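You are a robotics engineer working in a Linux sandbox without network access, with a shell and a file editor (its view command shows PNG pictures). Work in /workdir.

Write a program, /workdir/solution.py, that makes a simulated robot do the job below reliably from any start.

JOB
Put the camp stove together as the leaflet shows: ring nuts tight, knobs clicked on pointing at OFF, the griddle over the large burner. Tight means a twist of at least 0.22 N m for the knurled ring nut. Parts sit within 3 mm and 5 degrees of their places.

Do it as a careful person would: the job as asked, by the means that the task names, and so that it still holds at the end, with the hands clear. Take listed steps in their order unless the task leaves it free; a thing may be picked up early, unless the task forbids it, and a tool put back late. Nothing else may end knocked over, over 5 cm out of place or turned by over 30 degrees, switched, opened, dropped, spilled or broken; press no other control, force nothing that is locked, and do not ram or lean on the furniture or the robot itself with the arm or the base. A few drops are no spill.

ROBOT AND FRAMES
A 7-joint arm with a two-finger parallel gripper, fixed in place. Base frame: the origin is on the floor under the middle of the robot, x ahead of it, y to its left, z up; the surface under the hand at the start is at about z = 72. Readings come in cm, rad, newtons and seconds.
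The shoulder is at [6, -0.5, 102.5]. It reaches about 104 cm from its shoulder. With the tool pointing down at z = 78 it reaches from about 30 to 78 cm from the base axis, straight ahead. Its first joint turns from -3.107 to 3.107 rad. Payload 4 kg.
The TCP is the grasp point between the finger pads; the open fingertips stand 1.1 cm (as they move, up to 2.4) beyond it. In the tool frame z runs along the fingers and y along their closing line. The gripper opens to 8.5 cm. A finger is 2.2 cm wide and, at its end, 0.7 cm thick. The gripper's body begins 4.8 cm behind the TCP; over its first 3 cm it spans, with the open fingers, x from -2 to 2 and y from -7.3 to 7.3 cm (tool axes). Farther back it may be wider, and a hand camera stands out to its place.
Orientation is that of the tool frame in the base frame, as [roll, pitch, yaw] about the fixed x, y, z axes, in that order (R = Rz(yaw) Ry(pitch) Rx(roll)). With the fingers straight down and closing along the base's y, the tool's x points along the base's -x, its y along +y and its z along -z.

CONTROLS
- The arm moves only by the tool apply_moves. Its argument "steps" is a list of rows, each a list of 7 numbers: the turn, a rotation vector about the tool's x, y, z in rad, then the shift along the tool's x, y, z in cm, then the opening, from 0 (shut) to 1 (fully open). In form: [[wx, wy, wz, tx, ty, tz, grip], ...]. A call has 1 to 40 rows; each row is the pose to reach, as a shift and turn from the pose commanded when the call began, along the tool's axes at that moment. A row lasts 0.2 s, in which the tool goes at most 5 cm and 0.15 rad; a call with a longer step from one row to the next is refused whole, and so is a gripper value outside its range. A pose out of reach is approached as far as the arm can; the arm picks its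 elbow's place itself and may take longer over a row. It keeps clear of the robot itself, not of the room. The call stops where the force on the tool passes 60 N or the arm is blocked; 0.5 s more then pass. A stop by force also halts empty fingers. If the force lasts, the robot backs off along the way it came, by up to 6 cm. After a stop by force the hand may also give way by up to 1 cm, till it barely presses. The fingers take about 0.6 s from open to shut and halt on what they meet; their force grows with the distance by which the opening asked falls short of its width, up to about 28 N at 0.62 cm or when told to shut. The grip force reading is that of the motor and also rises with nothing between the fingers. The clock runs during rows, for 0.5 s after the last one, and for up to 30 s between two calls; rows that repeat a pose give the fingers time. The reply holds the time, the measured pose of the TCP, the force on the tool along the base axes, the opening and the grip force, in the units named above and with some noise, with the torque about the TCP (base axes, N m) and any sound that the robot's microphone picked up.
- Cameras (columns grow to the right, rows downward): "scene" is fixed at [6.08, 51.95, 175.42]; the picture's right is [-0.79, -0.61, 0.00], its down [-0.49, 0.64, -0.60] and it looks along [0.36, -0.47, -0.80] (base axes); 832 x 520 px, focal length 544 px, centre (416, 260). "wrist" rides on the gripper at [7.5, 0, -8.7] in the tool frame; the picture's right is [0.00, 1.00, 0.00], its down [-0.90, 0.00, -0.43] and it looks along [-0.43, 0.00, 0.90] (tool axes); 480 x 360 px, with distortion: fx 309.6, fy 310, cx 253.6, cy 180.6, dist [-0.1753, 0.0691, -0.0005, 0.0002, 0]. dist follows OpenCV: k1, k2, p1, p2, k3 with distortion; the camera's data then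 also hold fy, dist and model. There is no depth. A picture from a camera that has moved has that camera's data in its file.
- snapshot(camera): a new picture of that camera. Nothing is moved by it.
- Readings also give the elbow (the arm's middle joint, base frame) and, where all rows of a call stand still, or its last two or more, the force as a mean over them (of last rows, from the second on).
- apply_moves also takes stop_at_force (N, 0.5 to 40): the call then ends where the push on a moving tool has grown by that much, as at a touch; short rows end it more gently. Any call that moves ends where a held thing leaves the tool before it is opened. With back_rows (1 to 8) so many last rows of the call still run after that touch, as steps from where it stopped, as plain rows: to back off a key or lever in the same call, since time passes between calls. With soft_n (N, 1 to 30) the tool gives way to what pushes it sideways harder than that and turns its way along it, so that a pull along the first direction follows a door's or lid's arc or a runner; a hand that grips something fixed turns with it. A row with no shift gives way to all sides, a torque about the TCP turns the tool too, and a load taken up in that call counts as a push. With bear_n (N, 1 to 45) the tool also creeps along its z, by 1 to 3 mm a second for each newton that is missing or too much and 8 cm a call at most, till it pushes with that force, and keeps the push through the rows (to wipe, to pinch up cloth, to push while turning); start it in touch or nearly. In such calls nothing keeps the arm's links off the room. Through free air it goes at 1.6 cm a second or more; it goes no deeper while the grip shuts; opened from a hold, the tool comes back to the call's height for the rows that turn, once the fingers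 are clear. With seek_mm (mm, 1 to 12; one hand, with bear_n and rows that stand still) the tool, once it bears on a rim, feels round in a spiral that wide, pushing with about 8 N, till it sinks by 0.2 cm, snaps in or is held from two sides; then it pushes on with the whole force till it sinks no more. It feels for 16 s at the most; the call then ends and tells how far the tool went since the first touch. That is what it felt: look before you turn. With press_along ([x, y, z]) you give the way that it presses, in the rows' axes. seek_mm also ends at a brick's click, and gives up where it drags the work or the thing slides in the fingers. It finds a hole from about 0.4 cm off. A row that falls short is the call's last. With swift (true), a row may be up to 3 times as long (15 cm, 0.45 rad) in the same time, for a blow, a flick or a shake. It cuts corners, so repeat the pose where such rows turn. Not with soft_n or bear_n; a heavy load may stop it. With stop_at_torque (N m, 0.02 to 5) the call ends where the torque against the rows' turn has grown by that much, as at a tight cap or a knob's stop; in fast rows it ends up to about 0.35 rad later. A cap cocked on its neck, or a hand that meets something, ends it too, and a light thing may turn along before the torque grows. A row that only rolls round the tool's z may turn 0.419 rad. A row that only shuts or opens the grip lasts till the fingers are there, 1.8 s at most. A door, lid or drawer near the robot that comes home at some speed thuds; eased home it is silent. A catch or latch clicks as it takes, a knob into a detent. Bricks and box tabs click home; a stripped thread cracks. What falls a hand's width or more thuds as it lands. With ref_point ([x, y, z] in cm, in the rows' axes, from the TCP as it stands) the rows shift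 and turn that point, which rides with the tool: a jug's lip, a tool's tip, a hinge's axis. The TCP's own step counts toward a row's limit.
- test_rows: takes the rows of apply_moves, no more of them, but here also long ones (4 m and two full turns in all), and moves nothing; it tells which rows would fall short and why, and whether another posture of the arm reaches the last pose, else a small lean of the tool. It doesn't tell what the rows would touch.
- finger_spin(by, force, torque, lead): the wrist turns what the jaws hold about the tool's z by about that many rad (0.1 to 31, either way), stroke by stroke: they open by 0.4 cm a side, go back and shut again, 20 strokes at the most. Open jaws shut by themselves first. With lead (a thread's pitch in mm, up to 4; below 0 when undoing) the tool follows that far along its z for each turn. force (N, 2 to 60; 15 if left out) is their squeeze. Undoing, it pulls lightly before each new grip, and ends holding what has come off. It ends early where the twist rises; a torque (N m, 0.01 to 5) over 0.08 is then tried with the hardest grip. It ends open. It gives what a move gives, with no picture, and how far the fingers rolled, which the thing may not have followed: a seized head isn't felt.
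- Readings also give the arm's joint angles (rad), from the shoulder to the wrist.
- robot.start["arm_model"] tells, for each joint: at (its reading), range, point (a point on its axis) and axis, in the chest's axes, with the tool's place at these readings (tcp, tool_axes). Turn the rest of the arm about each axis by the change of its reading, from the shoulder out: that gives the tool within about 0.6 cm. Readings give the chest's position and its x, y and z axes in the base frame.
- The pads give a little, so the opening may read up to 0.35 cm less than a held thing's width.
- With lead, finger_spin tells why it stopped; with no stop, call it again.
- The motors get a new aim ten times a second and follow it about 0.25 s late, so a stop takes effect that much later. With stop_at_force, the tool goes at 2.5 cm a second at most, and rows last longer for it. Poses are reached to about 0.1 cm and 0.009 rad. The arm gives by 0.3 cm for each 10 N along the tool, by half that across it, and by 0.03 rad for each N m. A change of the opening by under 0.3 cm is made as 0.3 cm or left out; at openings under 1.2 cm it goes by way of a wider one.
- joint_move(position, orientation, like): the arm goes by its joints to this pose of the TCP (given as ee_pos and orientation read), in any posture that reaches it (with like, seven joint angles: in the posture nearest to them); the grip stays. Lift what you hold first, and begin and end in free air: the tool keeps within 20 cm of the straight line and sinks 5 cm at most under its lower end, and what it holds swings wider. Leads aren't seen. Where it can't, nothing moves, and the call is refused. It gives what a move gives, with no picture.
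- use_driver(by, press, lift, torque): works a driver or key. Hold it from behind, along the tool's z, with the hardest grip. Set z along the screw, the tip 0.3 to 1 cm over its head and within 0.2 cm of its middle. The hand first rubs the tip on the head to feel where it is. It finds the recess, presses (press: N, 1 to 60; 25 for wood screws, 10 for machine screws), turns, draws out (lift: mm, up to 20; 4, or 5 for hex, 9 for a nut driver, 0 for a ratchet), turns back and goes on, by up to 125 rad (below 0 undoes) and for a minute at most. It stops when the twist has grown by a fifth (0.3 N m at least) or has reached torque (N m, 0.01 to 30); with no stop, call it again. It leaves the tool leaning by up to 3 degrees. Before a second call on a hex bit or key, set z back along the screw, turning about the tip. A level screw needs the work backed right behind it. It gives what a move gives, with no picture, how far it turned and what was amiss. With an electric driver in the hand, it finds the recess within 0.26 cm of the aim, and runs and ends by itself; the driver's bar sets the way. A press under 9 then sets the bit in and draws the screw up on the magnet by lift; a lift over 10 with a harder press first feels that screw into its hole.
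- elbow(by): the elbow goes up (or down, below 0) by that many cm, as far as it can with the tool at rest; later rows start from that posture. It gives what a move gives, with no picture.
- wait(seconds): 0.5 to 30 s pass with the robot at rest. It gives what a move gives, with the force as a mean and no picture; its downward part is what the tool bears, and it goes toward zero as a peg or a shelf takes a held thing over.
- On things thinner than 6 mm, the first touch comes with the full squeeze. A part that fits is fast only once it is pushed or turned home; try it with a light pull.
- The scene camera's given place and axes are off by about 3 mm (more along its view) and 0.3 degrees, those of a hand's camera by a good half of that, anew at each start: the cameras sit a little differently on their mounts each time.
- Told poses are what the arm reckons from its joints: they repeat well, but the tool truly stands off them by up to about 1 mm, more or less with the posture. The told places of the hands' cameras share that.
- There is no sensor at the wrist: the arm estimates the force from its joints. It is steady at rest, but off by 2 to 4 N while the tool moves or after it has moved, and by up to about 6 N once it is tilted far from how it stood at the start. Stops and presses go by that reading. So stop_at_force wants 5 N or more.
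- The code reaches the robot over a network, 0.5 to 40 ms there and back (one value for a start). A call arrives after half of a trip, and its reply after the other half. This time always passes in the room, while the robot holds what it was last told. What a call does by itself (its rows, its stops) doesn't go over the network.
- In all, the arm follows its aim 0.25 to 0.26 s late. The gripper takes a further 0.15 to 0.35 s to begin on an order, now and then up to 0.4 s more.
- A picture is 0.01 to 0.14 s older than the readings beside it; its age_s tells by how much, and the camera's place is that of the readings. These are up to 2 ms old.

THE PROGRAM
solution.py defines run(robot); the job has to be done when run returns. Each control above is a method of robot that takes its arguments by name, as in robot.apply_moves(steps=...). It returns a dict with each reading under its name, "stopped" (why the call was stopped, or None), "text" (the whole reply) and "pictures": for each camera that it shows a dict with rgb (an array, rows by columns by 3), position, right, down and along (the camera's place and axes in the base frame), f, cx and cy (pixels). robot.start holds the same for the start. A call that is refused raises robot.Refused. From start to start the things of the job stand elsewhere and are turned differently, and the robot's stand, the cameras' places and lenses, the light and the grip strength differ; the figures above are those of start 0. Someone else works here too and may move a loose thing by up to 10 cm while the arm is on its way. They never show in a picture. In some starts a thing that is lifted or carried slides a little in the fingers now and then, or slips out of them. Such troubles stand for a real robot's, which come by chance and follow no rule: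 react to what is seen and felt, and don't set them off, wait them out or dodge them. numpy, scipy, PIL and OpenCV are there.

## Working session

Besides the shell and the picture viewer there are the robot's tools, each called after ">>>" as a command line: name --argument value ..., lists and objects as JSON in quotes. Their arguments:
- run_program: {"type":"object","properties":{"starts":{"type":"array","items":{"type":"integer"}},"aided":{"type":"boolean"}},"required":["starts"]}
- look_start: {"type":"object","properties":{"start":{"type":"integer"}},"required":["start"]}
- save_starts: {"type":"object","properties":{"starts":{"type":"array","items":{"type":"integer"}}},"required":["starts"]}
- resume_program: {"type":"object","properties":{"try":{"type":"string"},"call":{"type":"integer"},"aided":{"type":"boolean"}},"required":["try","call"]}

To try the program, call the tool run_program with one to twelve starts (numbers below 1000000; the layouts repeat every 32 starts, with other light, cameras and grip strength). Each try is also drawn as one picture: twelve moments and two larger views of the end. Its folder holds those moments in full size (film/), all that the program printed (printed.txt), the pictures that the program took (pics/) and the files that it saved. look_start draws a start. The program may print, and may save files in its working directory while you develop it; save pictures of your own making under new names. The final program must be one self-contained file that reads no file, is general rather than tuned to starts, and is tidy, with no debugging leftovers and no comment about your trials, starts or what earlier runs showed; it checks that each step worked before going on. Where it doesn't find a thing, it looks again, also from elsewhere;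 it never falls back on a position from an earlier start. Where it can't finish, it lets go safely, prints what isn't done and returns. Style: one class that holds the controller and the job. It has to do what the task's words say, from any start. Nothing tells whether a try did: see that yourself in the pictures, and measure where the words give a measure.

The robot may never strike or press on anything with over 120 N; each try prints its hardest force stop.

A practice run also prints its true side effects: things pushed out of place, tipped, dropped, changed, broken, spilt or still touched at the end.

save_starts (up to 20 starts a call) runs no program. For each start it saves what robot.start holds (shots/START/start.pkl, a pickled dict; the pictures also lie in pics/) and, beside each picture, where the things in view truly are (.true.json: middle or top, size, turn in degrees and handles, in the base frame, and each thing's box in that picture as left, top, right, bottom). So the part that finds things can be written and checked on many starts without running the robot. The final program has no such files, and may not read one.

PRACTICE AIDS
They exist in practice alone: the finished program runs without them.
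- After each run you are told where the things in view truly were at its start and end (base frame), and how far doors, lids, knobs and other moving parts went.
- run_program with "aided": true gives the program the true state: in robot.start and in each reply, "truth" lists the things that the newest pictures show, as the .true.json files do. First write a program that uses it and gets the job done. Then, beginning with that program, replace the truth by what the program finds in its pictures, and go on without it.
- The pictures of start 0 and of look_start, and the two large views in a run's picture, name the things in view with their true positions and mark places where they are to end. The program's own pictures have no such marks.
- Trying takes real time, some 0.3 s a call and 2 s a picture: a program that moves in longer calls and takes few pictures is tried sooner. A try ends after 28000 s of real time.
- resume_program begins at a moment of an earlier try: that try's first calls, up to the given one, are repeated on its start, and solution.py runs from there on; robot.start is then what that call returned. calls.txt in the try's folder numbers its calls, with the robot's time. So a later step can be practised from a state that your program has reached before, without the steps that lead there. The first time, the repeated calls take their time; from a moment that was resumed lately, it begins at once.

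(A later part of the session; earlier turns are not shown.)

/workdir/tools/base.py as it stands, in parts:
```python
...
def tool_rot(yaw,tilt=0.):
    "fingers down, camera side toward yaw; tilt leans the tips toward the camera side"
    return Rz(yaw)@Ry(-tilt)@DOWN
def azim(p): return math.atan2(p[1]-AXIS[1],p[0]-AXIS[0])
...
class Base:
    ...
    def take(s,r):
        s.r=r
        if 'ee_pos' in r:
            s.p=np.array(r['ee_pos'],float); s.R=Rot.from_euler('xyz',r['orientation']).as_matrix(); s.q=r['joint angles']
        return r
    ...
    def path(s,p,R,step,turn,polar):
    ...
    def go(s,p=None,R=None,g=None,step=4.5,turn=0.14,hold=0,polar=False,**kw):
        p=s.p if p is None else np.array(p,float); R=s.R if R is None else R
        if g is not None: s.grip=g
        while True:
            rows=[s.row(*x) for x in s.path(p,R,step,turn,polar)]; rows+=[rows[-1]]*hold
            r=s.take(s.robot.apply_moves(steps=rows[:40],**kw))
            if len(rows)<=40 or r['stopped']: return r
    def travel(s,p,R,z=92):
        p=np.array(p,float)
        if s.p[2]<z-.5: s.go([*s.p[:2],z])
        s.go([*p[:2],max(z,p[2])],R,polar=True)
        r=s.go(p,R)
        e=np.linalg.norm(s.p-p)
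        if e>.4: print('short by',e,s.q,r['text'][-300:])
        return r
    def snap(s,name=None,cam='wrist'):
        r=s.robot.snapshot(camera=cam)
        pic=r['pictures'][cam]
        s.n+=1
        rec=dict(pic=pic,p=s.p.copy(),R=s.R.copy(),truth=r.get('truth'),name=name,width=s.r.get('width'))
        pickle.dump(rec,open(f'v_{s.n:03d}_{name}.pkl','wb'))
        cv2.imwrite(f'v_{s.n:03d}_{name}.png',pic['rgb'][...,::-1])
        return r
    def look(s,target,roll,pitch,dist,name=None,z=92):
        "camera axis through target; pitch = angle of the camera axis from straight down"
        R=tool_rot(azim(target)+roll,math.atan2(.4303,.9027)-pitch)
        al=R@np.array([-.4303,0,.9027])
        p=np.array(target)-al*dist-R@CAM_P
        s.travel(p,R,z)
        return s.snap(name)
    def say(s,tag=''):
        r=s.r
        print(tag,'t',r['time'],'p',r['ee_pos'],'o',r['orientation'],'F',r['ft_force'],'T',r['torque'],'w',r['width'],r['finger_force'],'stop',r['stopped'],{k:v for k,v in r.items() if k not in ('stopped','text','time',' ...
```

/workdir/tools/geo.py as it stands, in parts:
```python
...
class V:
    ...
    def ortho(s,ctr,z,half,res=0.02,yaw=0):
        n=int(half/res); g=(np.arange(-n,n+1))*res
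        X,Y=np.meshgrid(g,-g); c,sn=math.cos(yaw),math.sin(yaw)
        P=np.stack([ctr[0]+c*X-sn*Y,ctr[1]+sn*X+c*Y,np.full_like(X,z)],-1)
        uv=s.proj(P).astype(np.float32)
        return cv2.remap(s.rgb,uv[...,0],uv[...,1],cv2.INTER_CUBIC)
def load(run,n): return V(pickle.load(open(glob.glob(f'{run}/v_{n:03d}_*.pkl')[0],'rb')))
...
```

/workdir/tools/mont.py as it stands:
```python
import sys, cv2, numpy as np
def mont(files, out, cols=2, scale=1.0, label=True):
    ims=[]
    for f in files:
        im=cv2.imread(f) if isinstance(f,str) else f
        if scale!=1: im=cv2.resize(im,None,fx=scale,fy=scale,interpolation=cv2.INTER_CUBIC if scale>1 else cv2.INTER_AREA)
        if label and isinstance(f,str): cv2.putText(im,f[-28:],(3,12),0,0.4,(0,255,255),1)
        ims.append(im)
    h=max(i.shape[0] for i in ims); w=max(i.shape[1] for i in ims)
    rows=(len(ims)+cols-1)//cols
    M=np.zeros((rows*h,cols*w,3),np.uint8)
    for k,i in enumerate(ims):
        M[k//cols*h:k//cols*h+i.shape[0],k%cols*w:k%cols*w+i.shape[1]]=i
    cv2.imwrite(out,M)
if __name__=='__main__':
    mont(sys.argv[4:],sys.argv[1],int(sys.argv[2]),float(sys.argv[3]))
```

View /workdir/tmp/a.png

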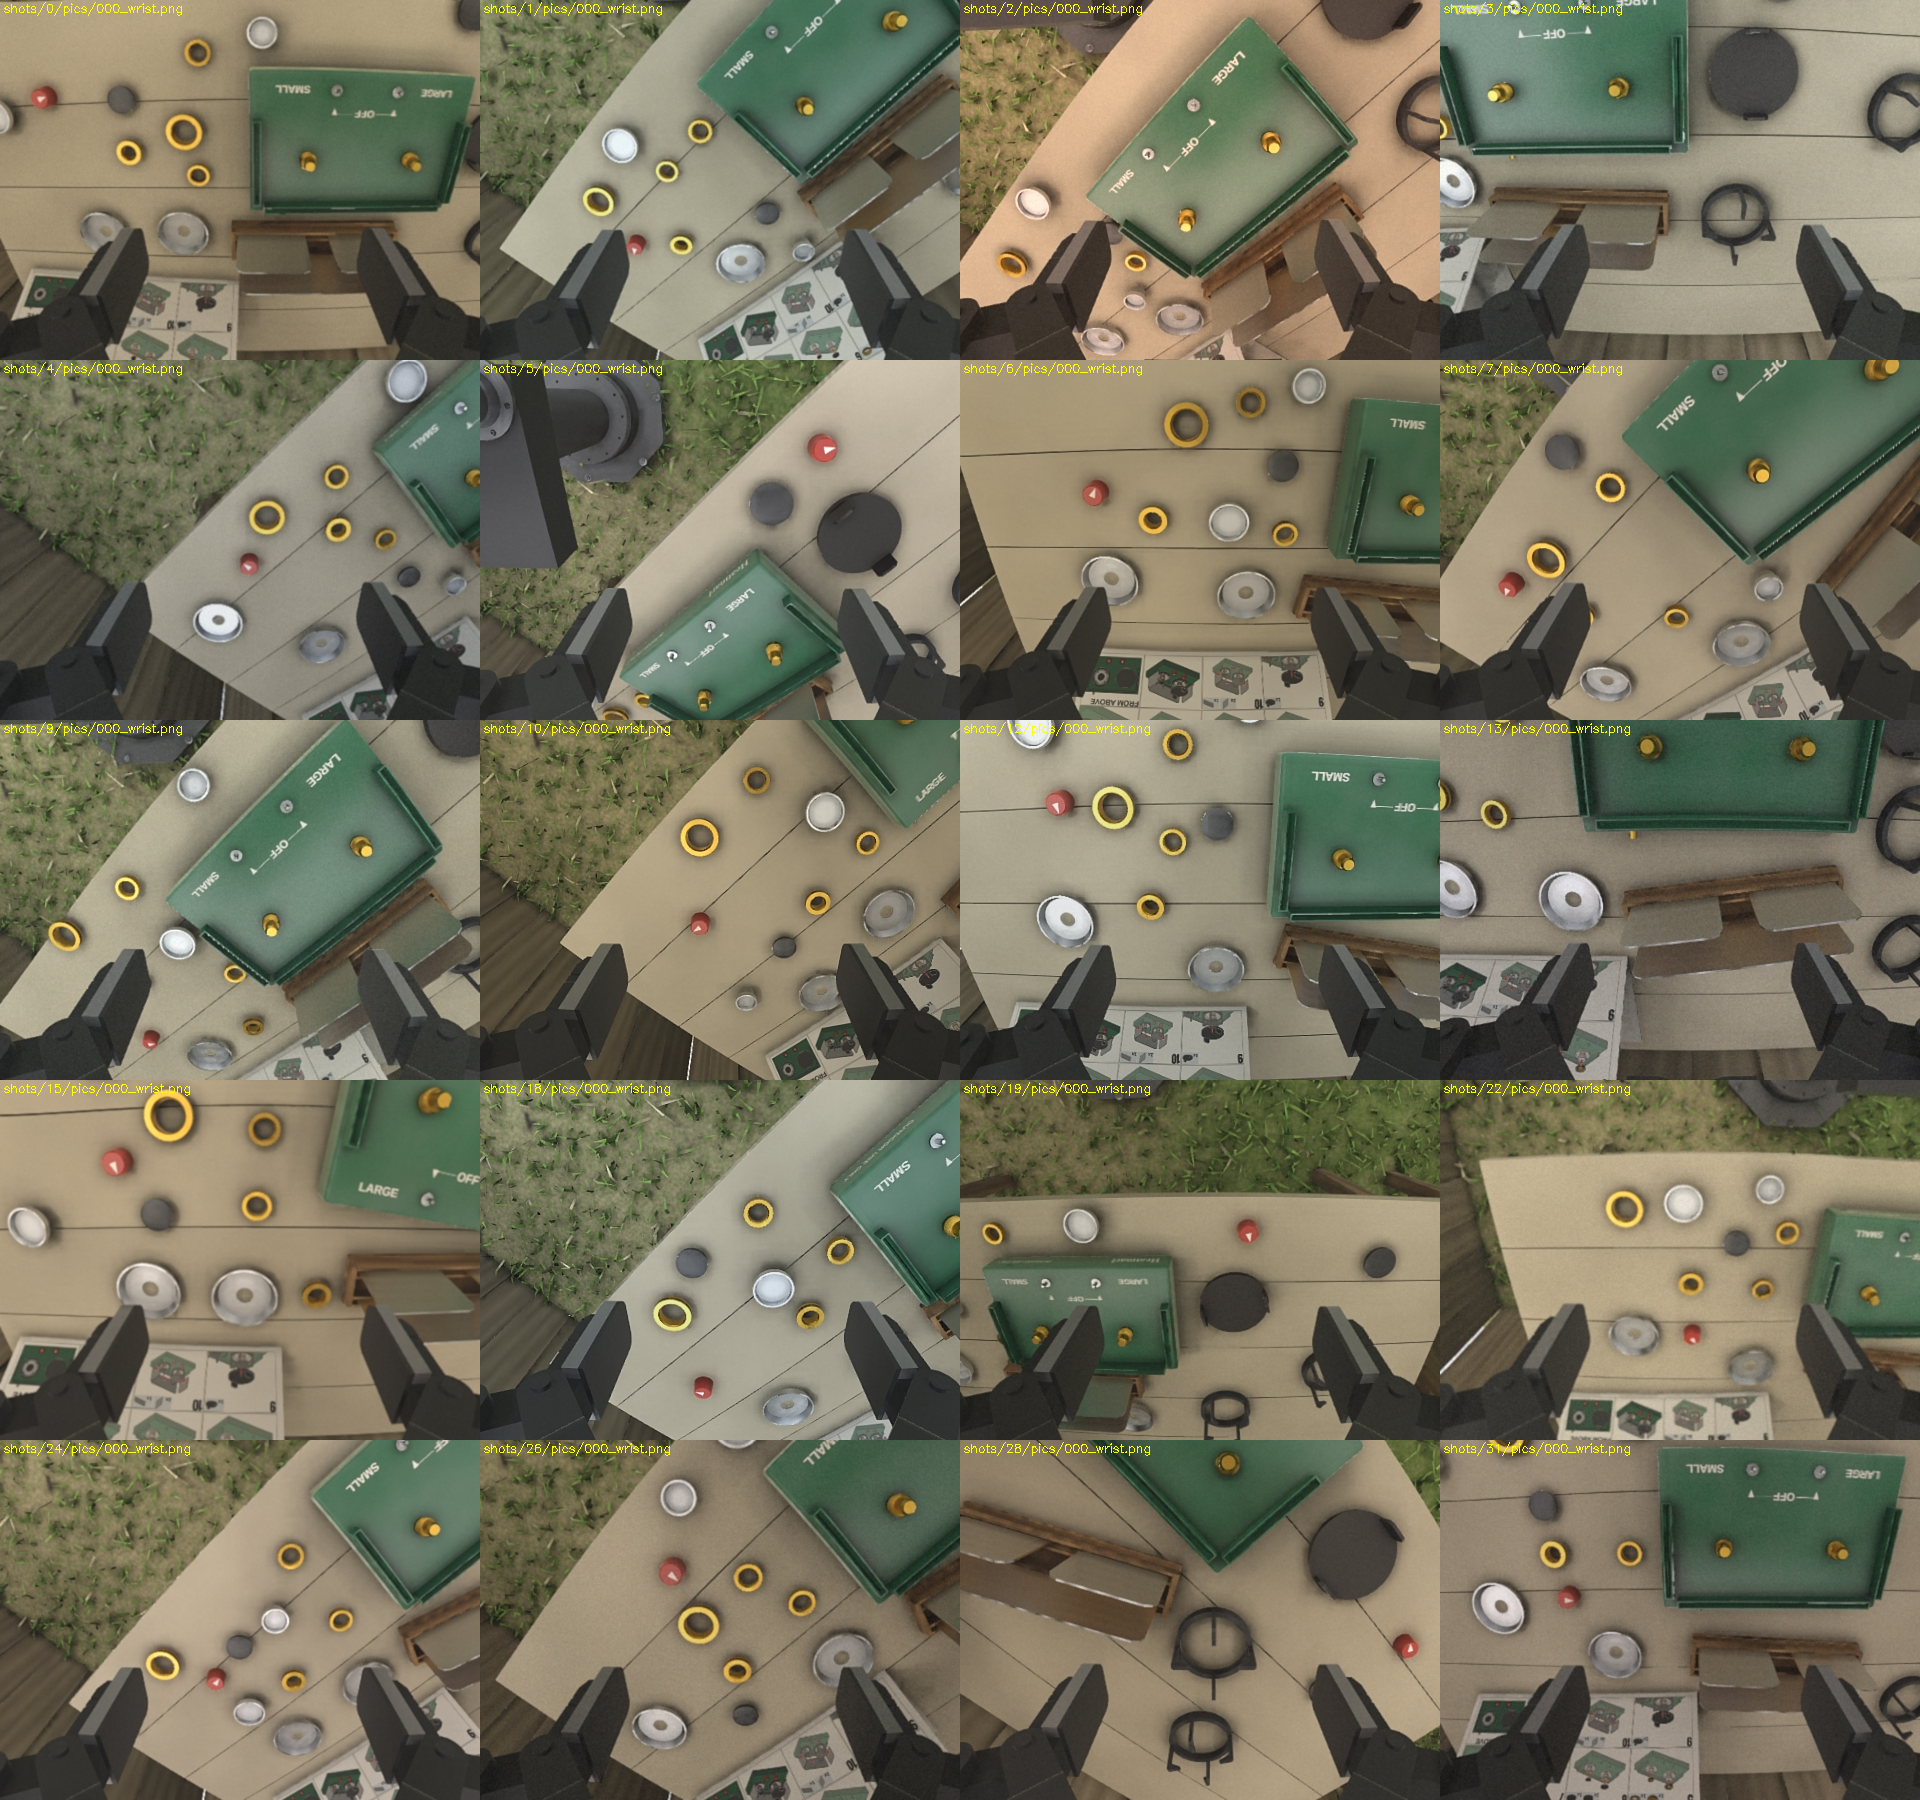

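```bash
cd /workdir && cat > tools/ex3.py <<'EOF'
def run(robot):
    b=Base(robot)
    for roll in (-2.6,-1.57,0,1.57,2.6):
        for h,off in ((9,3),(20,0)):
            R=tool_rot(roll)
            b.travel(np.array([41,5,77+h])-R[:,0]*off,R,z=88); b.snap('cal')
    for tgt in ((45.5,-2.2,78),(45.5,12.2,78)):
        for roll in (-1.57,0,1.57):
            R=tool_rot(roll)
            b.travel(np.array(tgt)+[0,0,7]-R[:,0]*3,R,z=86); b.snap('post')
    for roll in (-1.57,0,1.57):
        R=tool_rot(roll)
        b.travel(np.array([36.3,1,77])+[0,0,5]-R[:,0]*3,R,z=86); b.snap('spindle')
    b.look((36.3,1,77.8),-2.5,1.1,14.5,'spindle_obl',z=88)
    R=tool_rot(0.7)
    b.travel([55,38,76.5],R)
    for g in (1,.8,.6,.4,.2,.1,0):
        b.go([55,38,75.2],R,g=g,hold=4); b.snap(f'open{g}'); b.say(f'free{g}')
        b.go([55,38,72],R,step=.1,stop_at_force=6); b.say(f'touch{g}')
        b.take(robot.wait(seconds=.5)); b.say('  rest')
        b.go([55,38,75.2],R)
    sc=robot.start['pictures']['scene']
    P={'lcup':(33.8,-38.1,74.5,5.2,1.2),'knob':(44.3,-40.9,74.1,3.2,1.5),'stop':(31.1,-25.7,73.3,4,1.0),'lring':(41.4,-26.4,73.5,5.2,1.1),'nut':(41.4,-15.3,73.1,3.4,.9)}
    for k,(x,y,top,d,depth) in P.items():
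        R=tool_rot(azim((x,y))+0.3)
        b.grip=(d+1.4)/8.5
        b.travel([x,y,82],R,z=88); b.snap(k+'_pre')
        z=top-depth+2.2
        b.go([x,y,z],R,step=2)
        b.go(g=0); b.say(k+' grasp'); b.snap(k+'_held0')
        b.go([x,y,92],R); b.say(k+' lifted'); b.snap(k+'_held')
        q=list(b.q); back=(b.r['ee_pos'],b.r['orientation'])
        b.go([x,y,110],R)
        for ang in (0.25,1.2):
            zt=-sc['along']*math.cos(ang)+sc['down']*-math.sin(ang)
            yt=sc['right']; Rt=np.c_[np.cross(yt,zt),yt,zt]
            try:
                b.take(robot.joint_move(position=list(map(float,sc['position']+sc['along']*15)),orientation=list(map(float,Rot.from_matrix(Rt).as_euler('xyz')))))
                b.snap(k+'_under','scene')
            except robot.Refused as e: print(e)
        b.take(robot.joint_move(position=[x,y,110],orientation=back[1],like=q))
        b.go([x,y,z+2],R); b.go([x,y,z+.05],R,step=.5); b.go(g=(d+1.4)/8.5); b.go([x,y,88],R)
EOF
cat tools/base.py tools/ex3.py > solution.py
```

```text
(no output)
```

>>> run_program --starts '[3]' --aided true

```text
start 3: the program ran to its end; ended at 243 s after 194 calls; force stops 0; side effects: none; picture: runs/006_start3/film.png
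truly, at the start (base frame, cm): camp stove body middle [44.6, 5.0, 75.9], turned -90.0 degrees; drip bowl middle [60.0, -18.3, 72.7], turned -74.0 degrees; large burner cup middle [33.8, -38.1, 73.2], turned 125.0 degrees; large flame ring middle [41.4, -26.4, 72.7], turned -92.0 degrees; large burner top middle [32.8, 30.7, 72.6], turned 122.0 degrees; pan support middle [65.7, 27.1, 75.3], turned 131.0 degrees; drip bowl middle [60.6, -33.9, 72.7], turned 9.0 degrees; small burner cup middle [51.1, -38.0, 73.2], turned 167.0 degrees; small flame ring middle [50.6, -30.7, 72.7], turned 149.0 degrees; small burner top middle [31.1, -25.7, 72.6], turned -10.0 degrees; pan support middle [48.8, 50.4, 75.3], turned 7.0 degrees; short wind shield middle [63.1, 10.4, 78.0], turned -91.0 degrees; short wind shield middle [62.9, -4.4, 78.0], turned -91.0 degrees; long wind shield middle [67.2, 2.9, 78.0], turned -91.0 degrees; pitta griddle middle [44.6, 28.4, 73.8], turned -88.0 degrees; knurled ring nut middle [41.4, -15.3, 72.5], turned 28.0 degrees
truly, at the end (base frame, cm): camp stove body middle [44.6, 5.0, 75.9], turned -90.0 degrees; drip bowl middle [60.0, -18.3, 72.7], turned -74.0 degrees; large burner cup middle [33.8, -38.3, 73.2], turned 126.0 degrees; large flame ring middle [41.4, -26.4, 72.7], turned -93.0 degrees; large burner top middle [32.8, 30.7, 72.6], turned 122.0 degrees; pan support middle [65.7, 27.1, 75.3], turned 131.0 degrees; drip bowl middle [60.6, -33.9, 72.7], turned 9.0 degrees; small burner cup middle [51.1, -38.0, 73.2], turned 167.0 degrees; small flame ring middle [50.6, -30.7, 72.7], turned 149.0 degrees; small burner top middle [31.2, -25.8, 72.7], turned -11.0 degrees; pan support middle [48.8, 50.4, 75.3], turned 7.0 degrees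; short wind shield middle [63.1, 10.4, 78.0], turned -91.0 degrees; short wind shield middle [62.9, -4.4, 78.0], turned -91.0 degrees; long wind shield middle [67.2, 2.9, 78.0], turned -91.0 degrees; pitta griddle middle [44.6, 28.4, 73.8], turned -88.0 degrees; knurled ring nut middle [41.4, -15.4, 72.5], turned 29.0 degrees
0 stop None {'mean force': [1.92, 0.49, -0.79]}
touch0 t 153.2 p [55.01, 37.92, 74.37] o [3.142, 0.0, 0.698] F [0.9, 0.6, 0.5] T [0.09, 0.28, -0.01] w 0.0 34.8 stop stopped in row 12: the force on the tool changed by as much as was asked; the commanded pose now lies on the row's line, as far along as the tool got {'stopped in row 12': "the force on the tool changed by as much as was asked; the commanded pose now lies on the row's line, as far along as the tool got"}
  rest t 154.2 p [55.02, 37.93, 74.37] o [3.142, 0.0, 0.698] F [1.1, 1.1, 0.2] T [0.07, 0.28, -0.01] w 0.0 34.8 stop None {'mean force': [0.98, 0.81, 0.25]}
lcup grasp t 167.6 p [33.75, -38.09, 75.57] o [3.14, 0.005, -0.646] F [0.7, 0.7, -0.1] T [0.07, 0.05, -0.06] w 5.07 42.1 stop None {'mean force': [0.68, 1.02, 0.5]}
lcup lifted t 169.0 p [33.71, -38.09, 91.99] o [-3.137, -0.002, -0.646] F [-0.3, 0.2, -1.6] T [0.27, -0.05, -0.14] w 5.07 41.6 stop None {}
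it found no way there; nothing moved
it found no way there; nothing moved
knob grasp t 182.9 p [44.33, -40.93, 74.86] o [-3.138, 0.0, -0.519] F [1.2, -0.3, 0.4] T [0.1, 0.22, -0.15] w 2.92 42.5 stop None {'mean force': [1.25, -0.28, 0.73]}
knob lifted t 184.5 p [44.25, -40.82, 91.98] o [3.138, 0.0, -0.52] F [1.0, 0.8, -1.4] T [-0.07, 0.16, 0.01] w 2.92 42.5 stop None {}
it found no way there; nothing moved
it found no way there; nothing moved
stop grasp t 200.2 p [31.13, -25.72, 74.49] o [-3.138, 0.001, -0.494] F [0.8, 0.5, 0.6] T [0.1, 0.26, 0.05] w 3.96 43.2 stop None {'mean force': [0.68, 0.16, 0.66]}
stop lifted t 201.6 p [31.15, -25.69, 92.02] o [3.14, 0.0, -0.499] F [0.5, 0.4, -1.8] T [0.08, 0.04, -0.09] w 3.96 42.7 stop None {}
it found no way there; nothing moved
it found no way there; nothing moved
lring grasp t 215.8 p [41.39, -26.48, 74.65] o [3.136, 0.0, -0.344] F [1.6, 1.1, 0.6] T [-0.07, 0.3, 0.1] w 5.07 42.9 stop None {'mean force': [1.46, 0.98, 0.77]}
lring lifted t 217.2 p [41.32, -26.5, 91.91] o [-3.138, 0.002, -0.344] F [1.5, 0.1, -1.3] T [0.3, 0.23, -0.16] w 5.07 42.6 stop None {}
it found no way there; nothing moved
it found no way there; nothing moved
nut grasp t 231.6 p [41.47, -15.36, 74.4] o [-3.14, -0.004, -0.112] F [0.7, -0.1, 0.2] T [0.17, 0.06, -0.09] w 3.4 43.1 stop None {'mean force': [0.85, -0.32, 1.14]}
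nut lifted t 233.0 p [41.36, -15.31, 91.98] o [-3.141, -0.002, -0.11] F [2.4, -0.1, -0.5] T [0.2, 0.46, -0.11] w 3.4 42.3 stop None {}
it found no way there; nothing moved
it found no way there; nothing moved
```

```bash
cd /workdir; head -22 runs/006_start3/printed.txt | cut -c1-150; python3 tools/mont.py tmp/a.png 5 0.8 runs/006_start3/v_0{2[1-9],3[0-9],4[0-9]}*.png
```

```text
short by 5.633816816990591 [-1.539, 0.803, -1.518, 2.532, 1.25, 0.396, -2.803] 2.2]
out of reach, approached as far as the arm can: row 1 (row 1: joint 4 at its end (1 is at the shoulder); short by 0.7 cm and 0.052 rad)
joints allow a turn about the tool's z of: [2.443, -6.109]
chest position: [0.01, 0.01, 102.48]
chest axes: [[1.0, 0.0, 0.0], [0.0, 1.0, 0.0], [0.0, 0.0, 1.0]]
free1 t 106.1 p [55.07, 38.02, 75.25] o [-3.138, -0.002, 0.701] F [0.9, -0.3, 0.3] T [0.34, 0.14, 0.02] w 8.51 0.1 stop None {'mean force': [0.88, -0.
touch1 t 112.0 p [55.03, 38.01, 73.07] o [3.141, -0.003, 0.696] F [0.4, -0.8, 1.8] T [0.32, 0.18, 0.09] w 8.51 0.2 stop stopped in row 26: the force o
  rest t 113.0 p [55.03, 38.01, 73.08] o [3.141, -0.005, 0.696] F [0.3, -0.7, 1.6] T [0.3, 0.17, 0.09] w 8.51 0.2 stop None {'mean force': [0.34, -0.6
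free0.8 t 115.3 p [55.06, 37.95, 75.2] o [3.138, 0.004, 0.705] F [1.7, 0.5, 0.2] T [-0.07, 0.32, -0.07] w 6.81 0.0 stop None {'mean force': [1.67, 0.5
touch0.8 t 119.9 p [55.05, 37.97, 73.65] o [-3.141, 0.002, 0.707] F [2.1, 1.1, 2.0] T [-0.13, 0.39, -0.01] w 6.85 0.4 stop stopped in row 20: the forc
  rest t 120.9 p [55.05, 37.98, 73.65] o [-3.141, 0.002, 0.707] F [2.0, 1.2, 1.7] T [-0.13, 0.38, -0.01] w 6.85 0.2 stop None {'mean force': [2.01, 1.
free0.6 t 123.2 p [54.99, 38.04, 75.17] o [3.142, 0.002, 0.698] F [1.6, -0.3, -0.7] T [0.18, 0.4, -0.23] w 5.11 0.0 stop None {'mean force': [1.67, -0
touch0.6 t 127.1 p [54.97, 37.97, 74.05] o [3.142, 0.002, 0.698] F [1.2, 0.2, 1.4] T [0.11, 0.36, 0.06] w 5.11 0.4 stop stopped in row 16: the force o
  rest t 128.1 p [54.98, 37.98, 74.05] o [3.142, 0.002, 0.698] F [1.3, 0.4, 1.1] T [0.1, 0.35, 0.05] w 5.11 0.1 stop None {'mean force': [1.26, 0.34, 
free0.4 t 130.4 p [54.99, 38.02, 75.25] o [-3.142, 0.002, 0.698] F [2.0, 0.4, 0.2] T [0.34, 0.31, -0.13] w 3.4 0.0 stop None {'mean force': [2.27, 0.5
touch0.4 t 133.8 p [54.98, 38.1, 74.31] o [-3.142, 0.002, 0.698] F [2.2, 0.1, 0.8] T [0.4, 0.28, 0.0] w 3.4 0.0 stop stopped in row 14: the force on t
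  rest t 134.8 p [54.99, 38.1, 74.31] o [-3.142, 0.002, 0.698] F [2.2, 0.2, 0.5] T [0.4, 0.27, 0.0] w 3.4 0.0 stop None {'mean force': [2.21, 0.15, 0.
free0.2 t 137.1 p [54.94, 38.01, 75.16] o [3.141, 0.0, 0.698] F [0.5, 0.7, -0.4] T [0.26, 0.06, -0.03] w 1.7 0.2 stop None {'mean force': [0.65, 0.68,
touch0.2 t 140.2 p [54.9, 38.04, 74.39] o [3.141, 0.002, 0.698] F [1.0, 0.7, 0.6] T [0.19, 0.12, 0.07] w 1.7 0.0 stop stopped in row 12: the force on 
  rest t 141.2 p [54.91, 38.06, 74.39] o [3.141, 0.0, 0.698] F [1.2, 0.8, 0.4] T [0.2, 0.13, 0.06] w 1.7 0.0 stop None {'mean force': [1.13, 0.7, 0.37
free0.1 t 143.5 p [55.0, 37.94, 75.15] o [3.141, 0.0, 0.698] F [0.9, -0.2, 0.3] T [0.28, 0.14, -0.01] w 0.85 0.0 stop None {'mean force': [0.86, -0.23
touch0.1 t 146.8 p [54.92, 37.96, 74.41] o [3.141, 0.0, 0.698] F [0.8, 1.1, 1.1] T [0.09, 0.33, 0.11] w 0.85 0.1 stop stopped in row 13: the force on 
```

View /workdir/tmp/a.png

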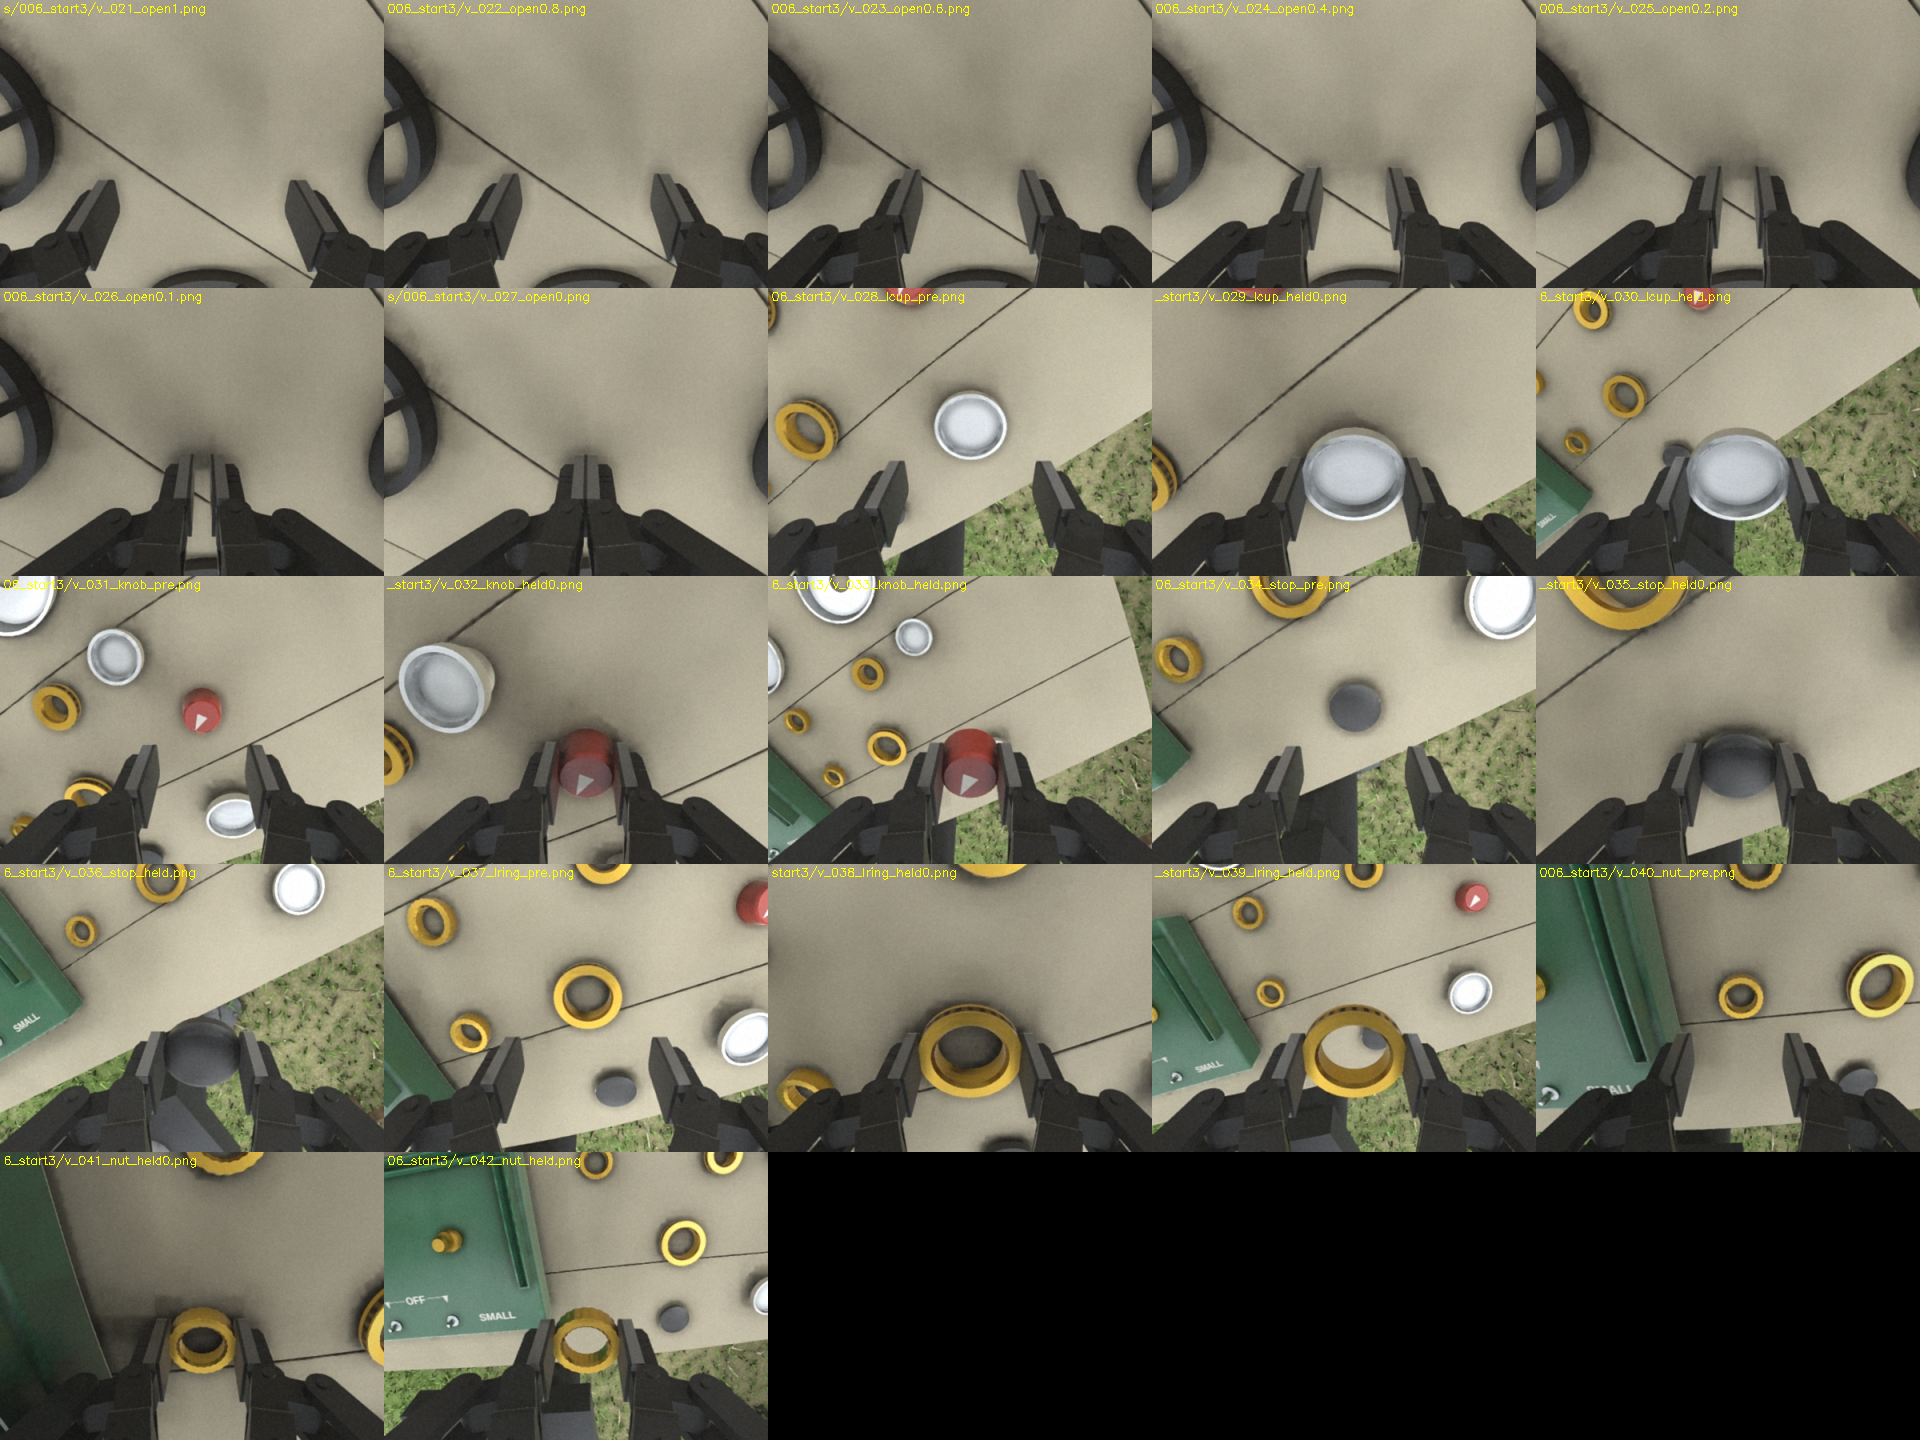

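```bash
cd /workdir && python3 - <<'EOF'
import sys; sys.path.insert(0,'tools')
from geo import *
from mont import mont
R='runs/006_start3'
v={n:load(R,n) for n in range(1,21)}
ims=[v[17].ortho((37.5,2),77.2,4.5,0.01,-np.pi/2)[...,::-1].copy(),v[19].ortho((37.5,2),77.2,4.5,0.01,-np.pi/2)[...,::-1].copy()]
ims+=[cv2.resize(v[n].rgb[...,::-1],None,fx=1.875,fy=1.875,interpolation=cv2.INTER_CUBIC) for n in (5,12)]
mont(ims,'tmp/a.png',2)
EOF
```

```text
(no output)
```

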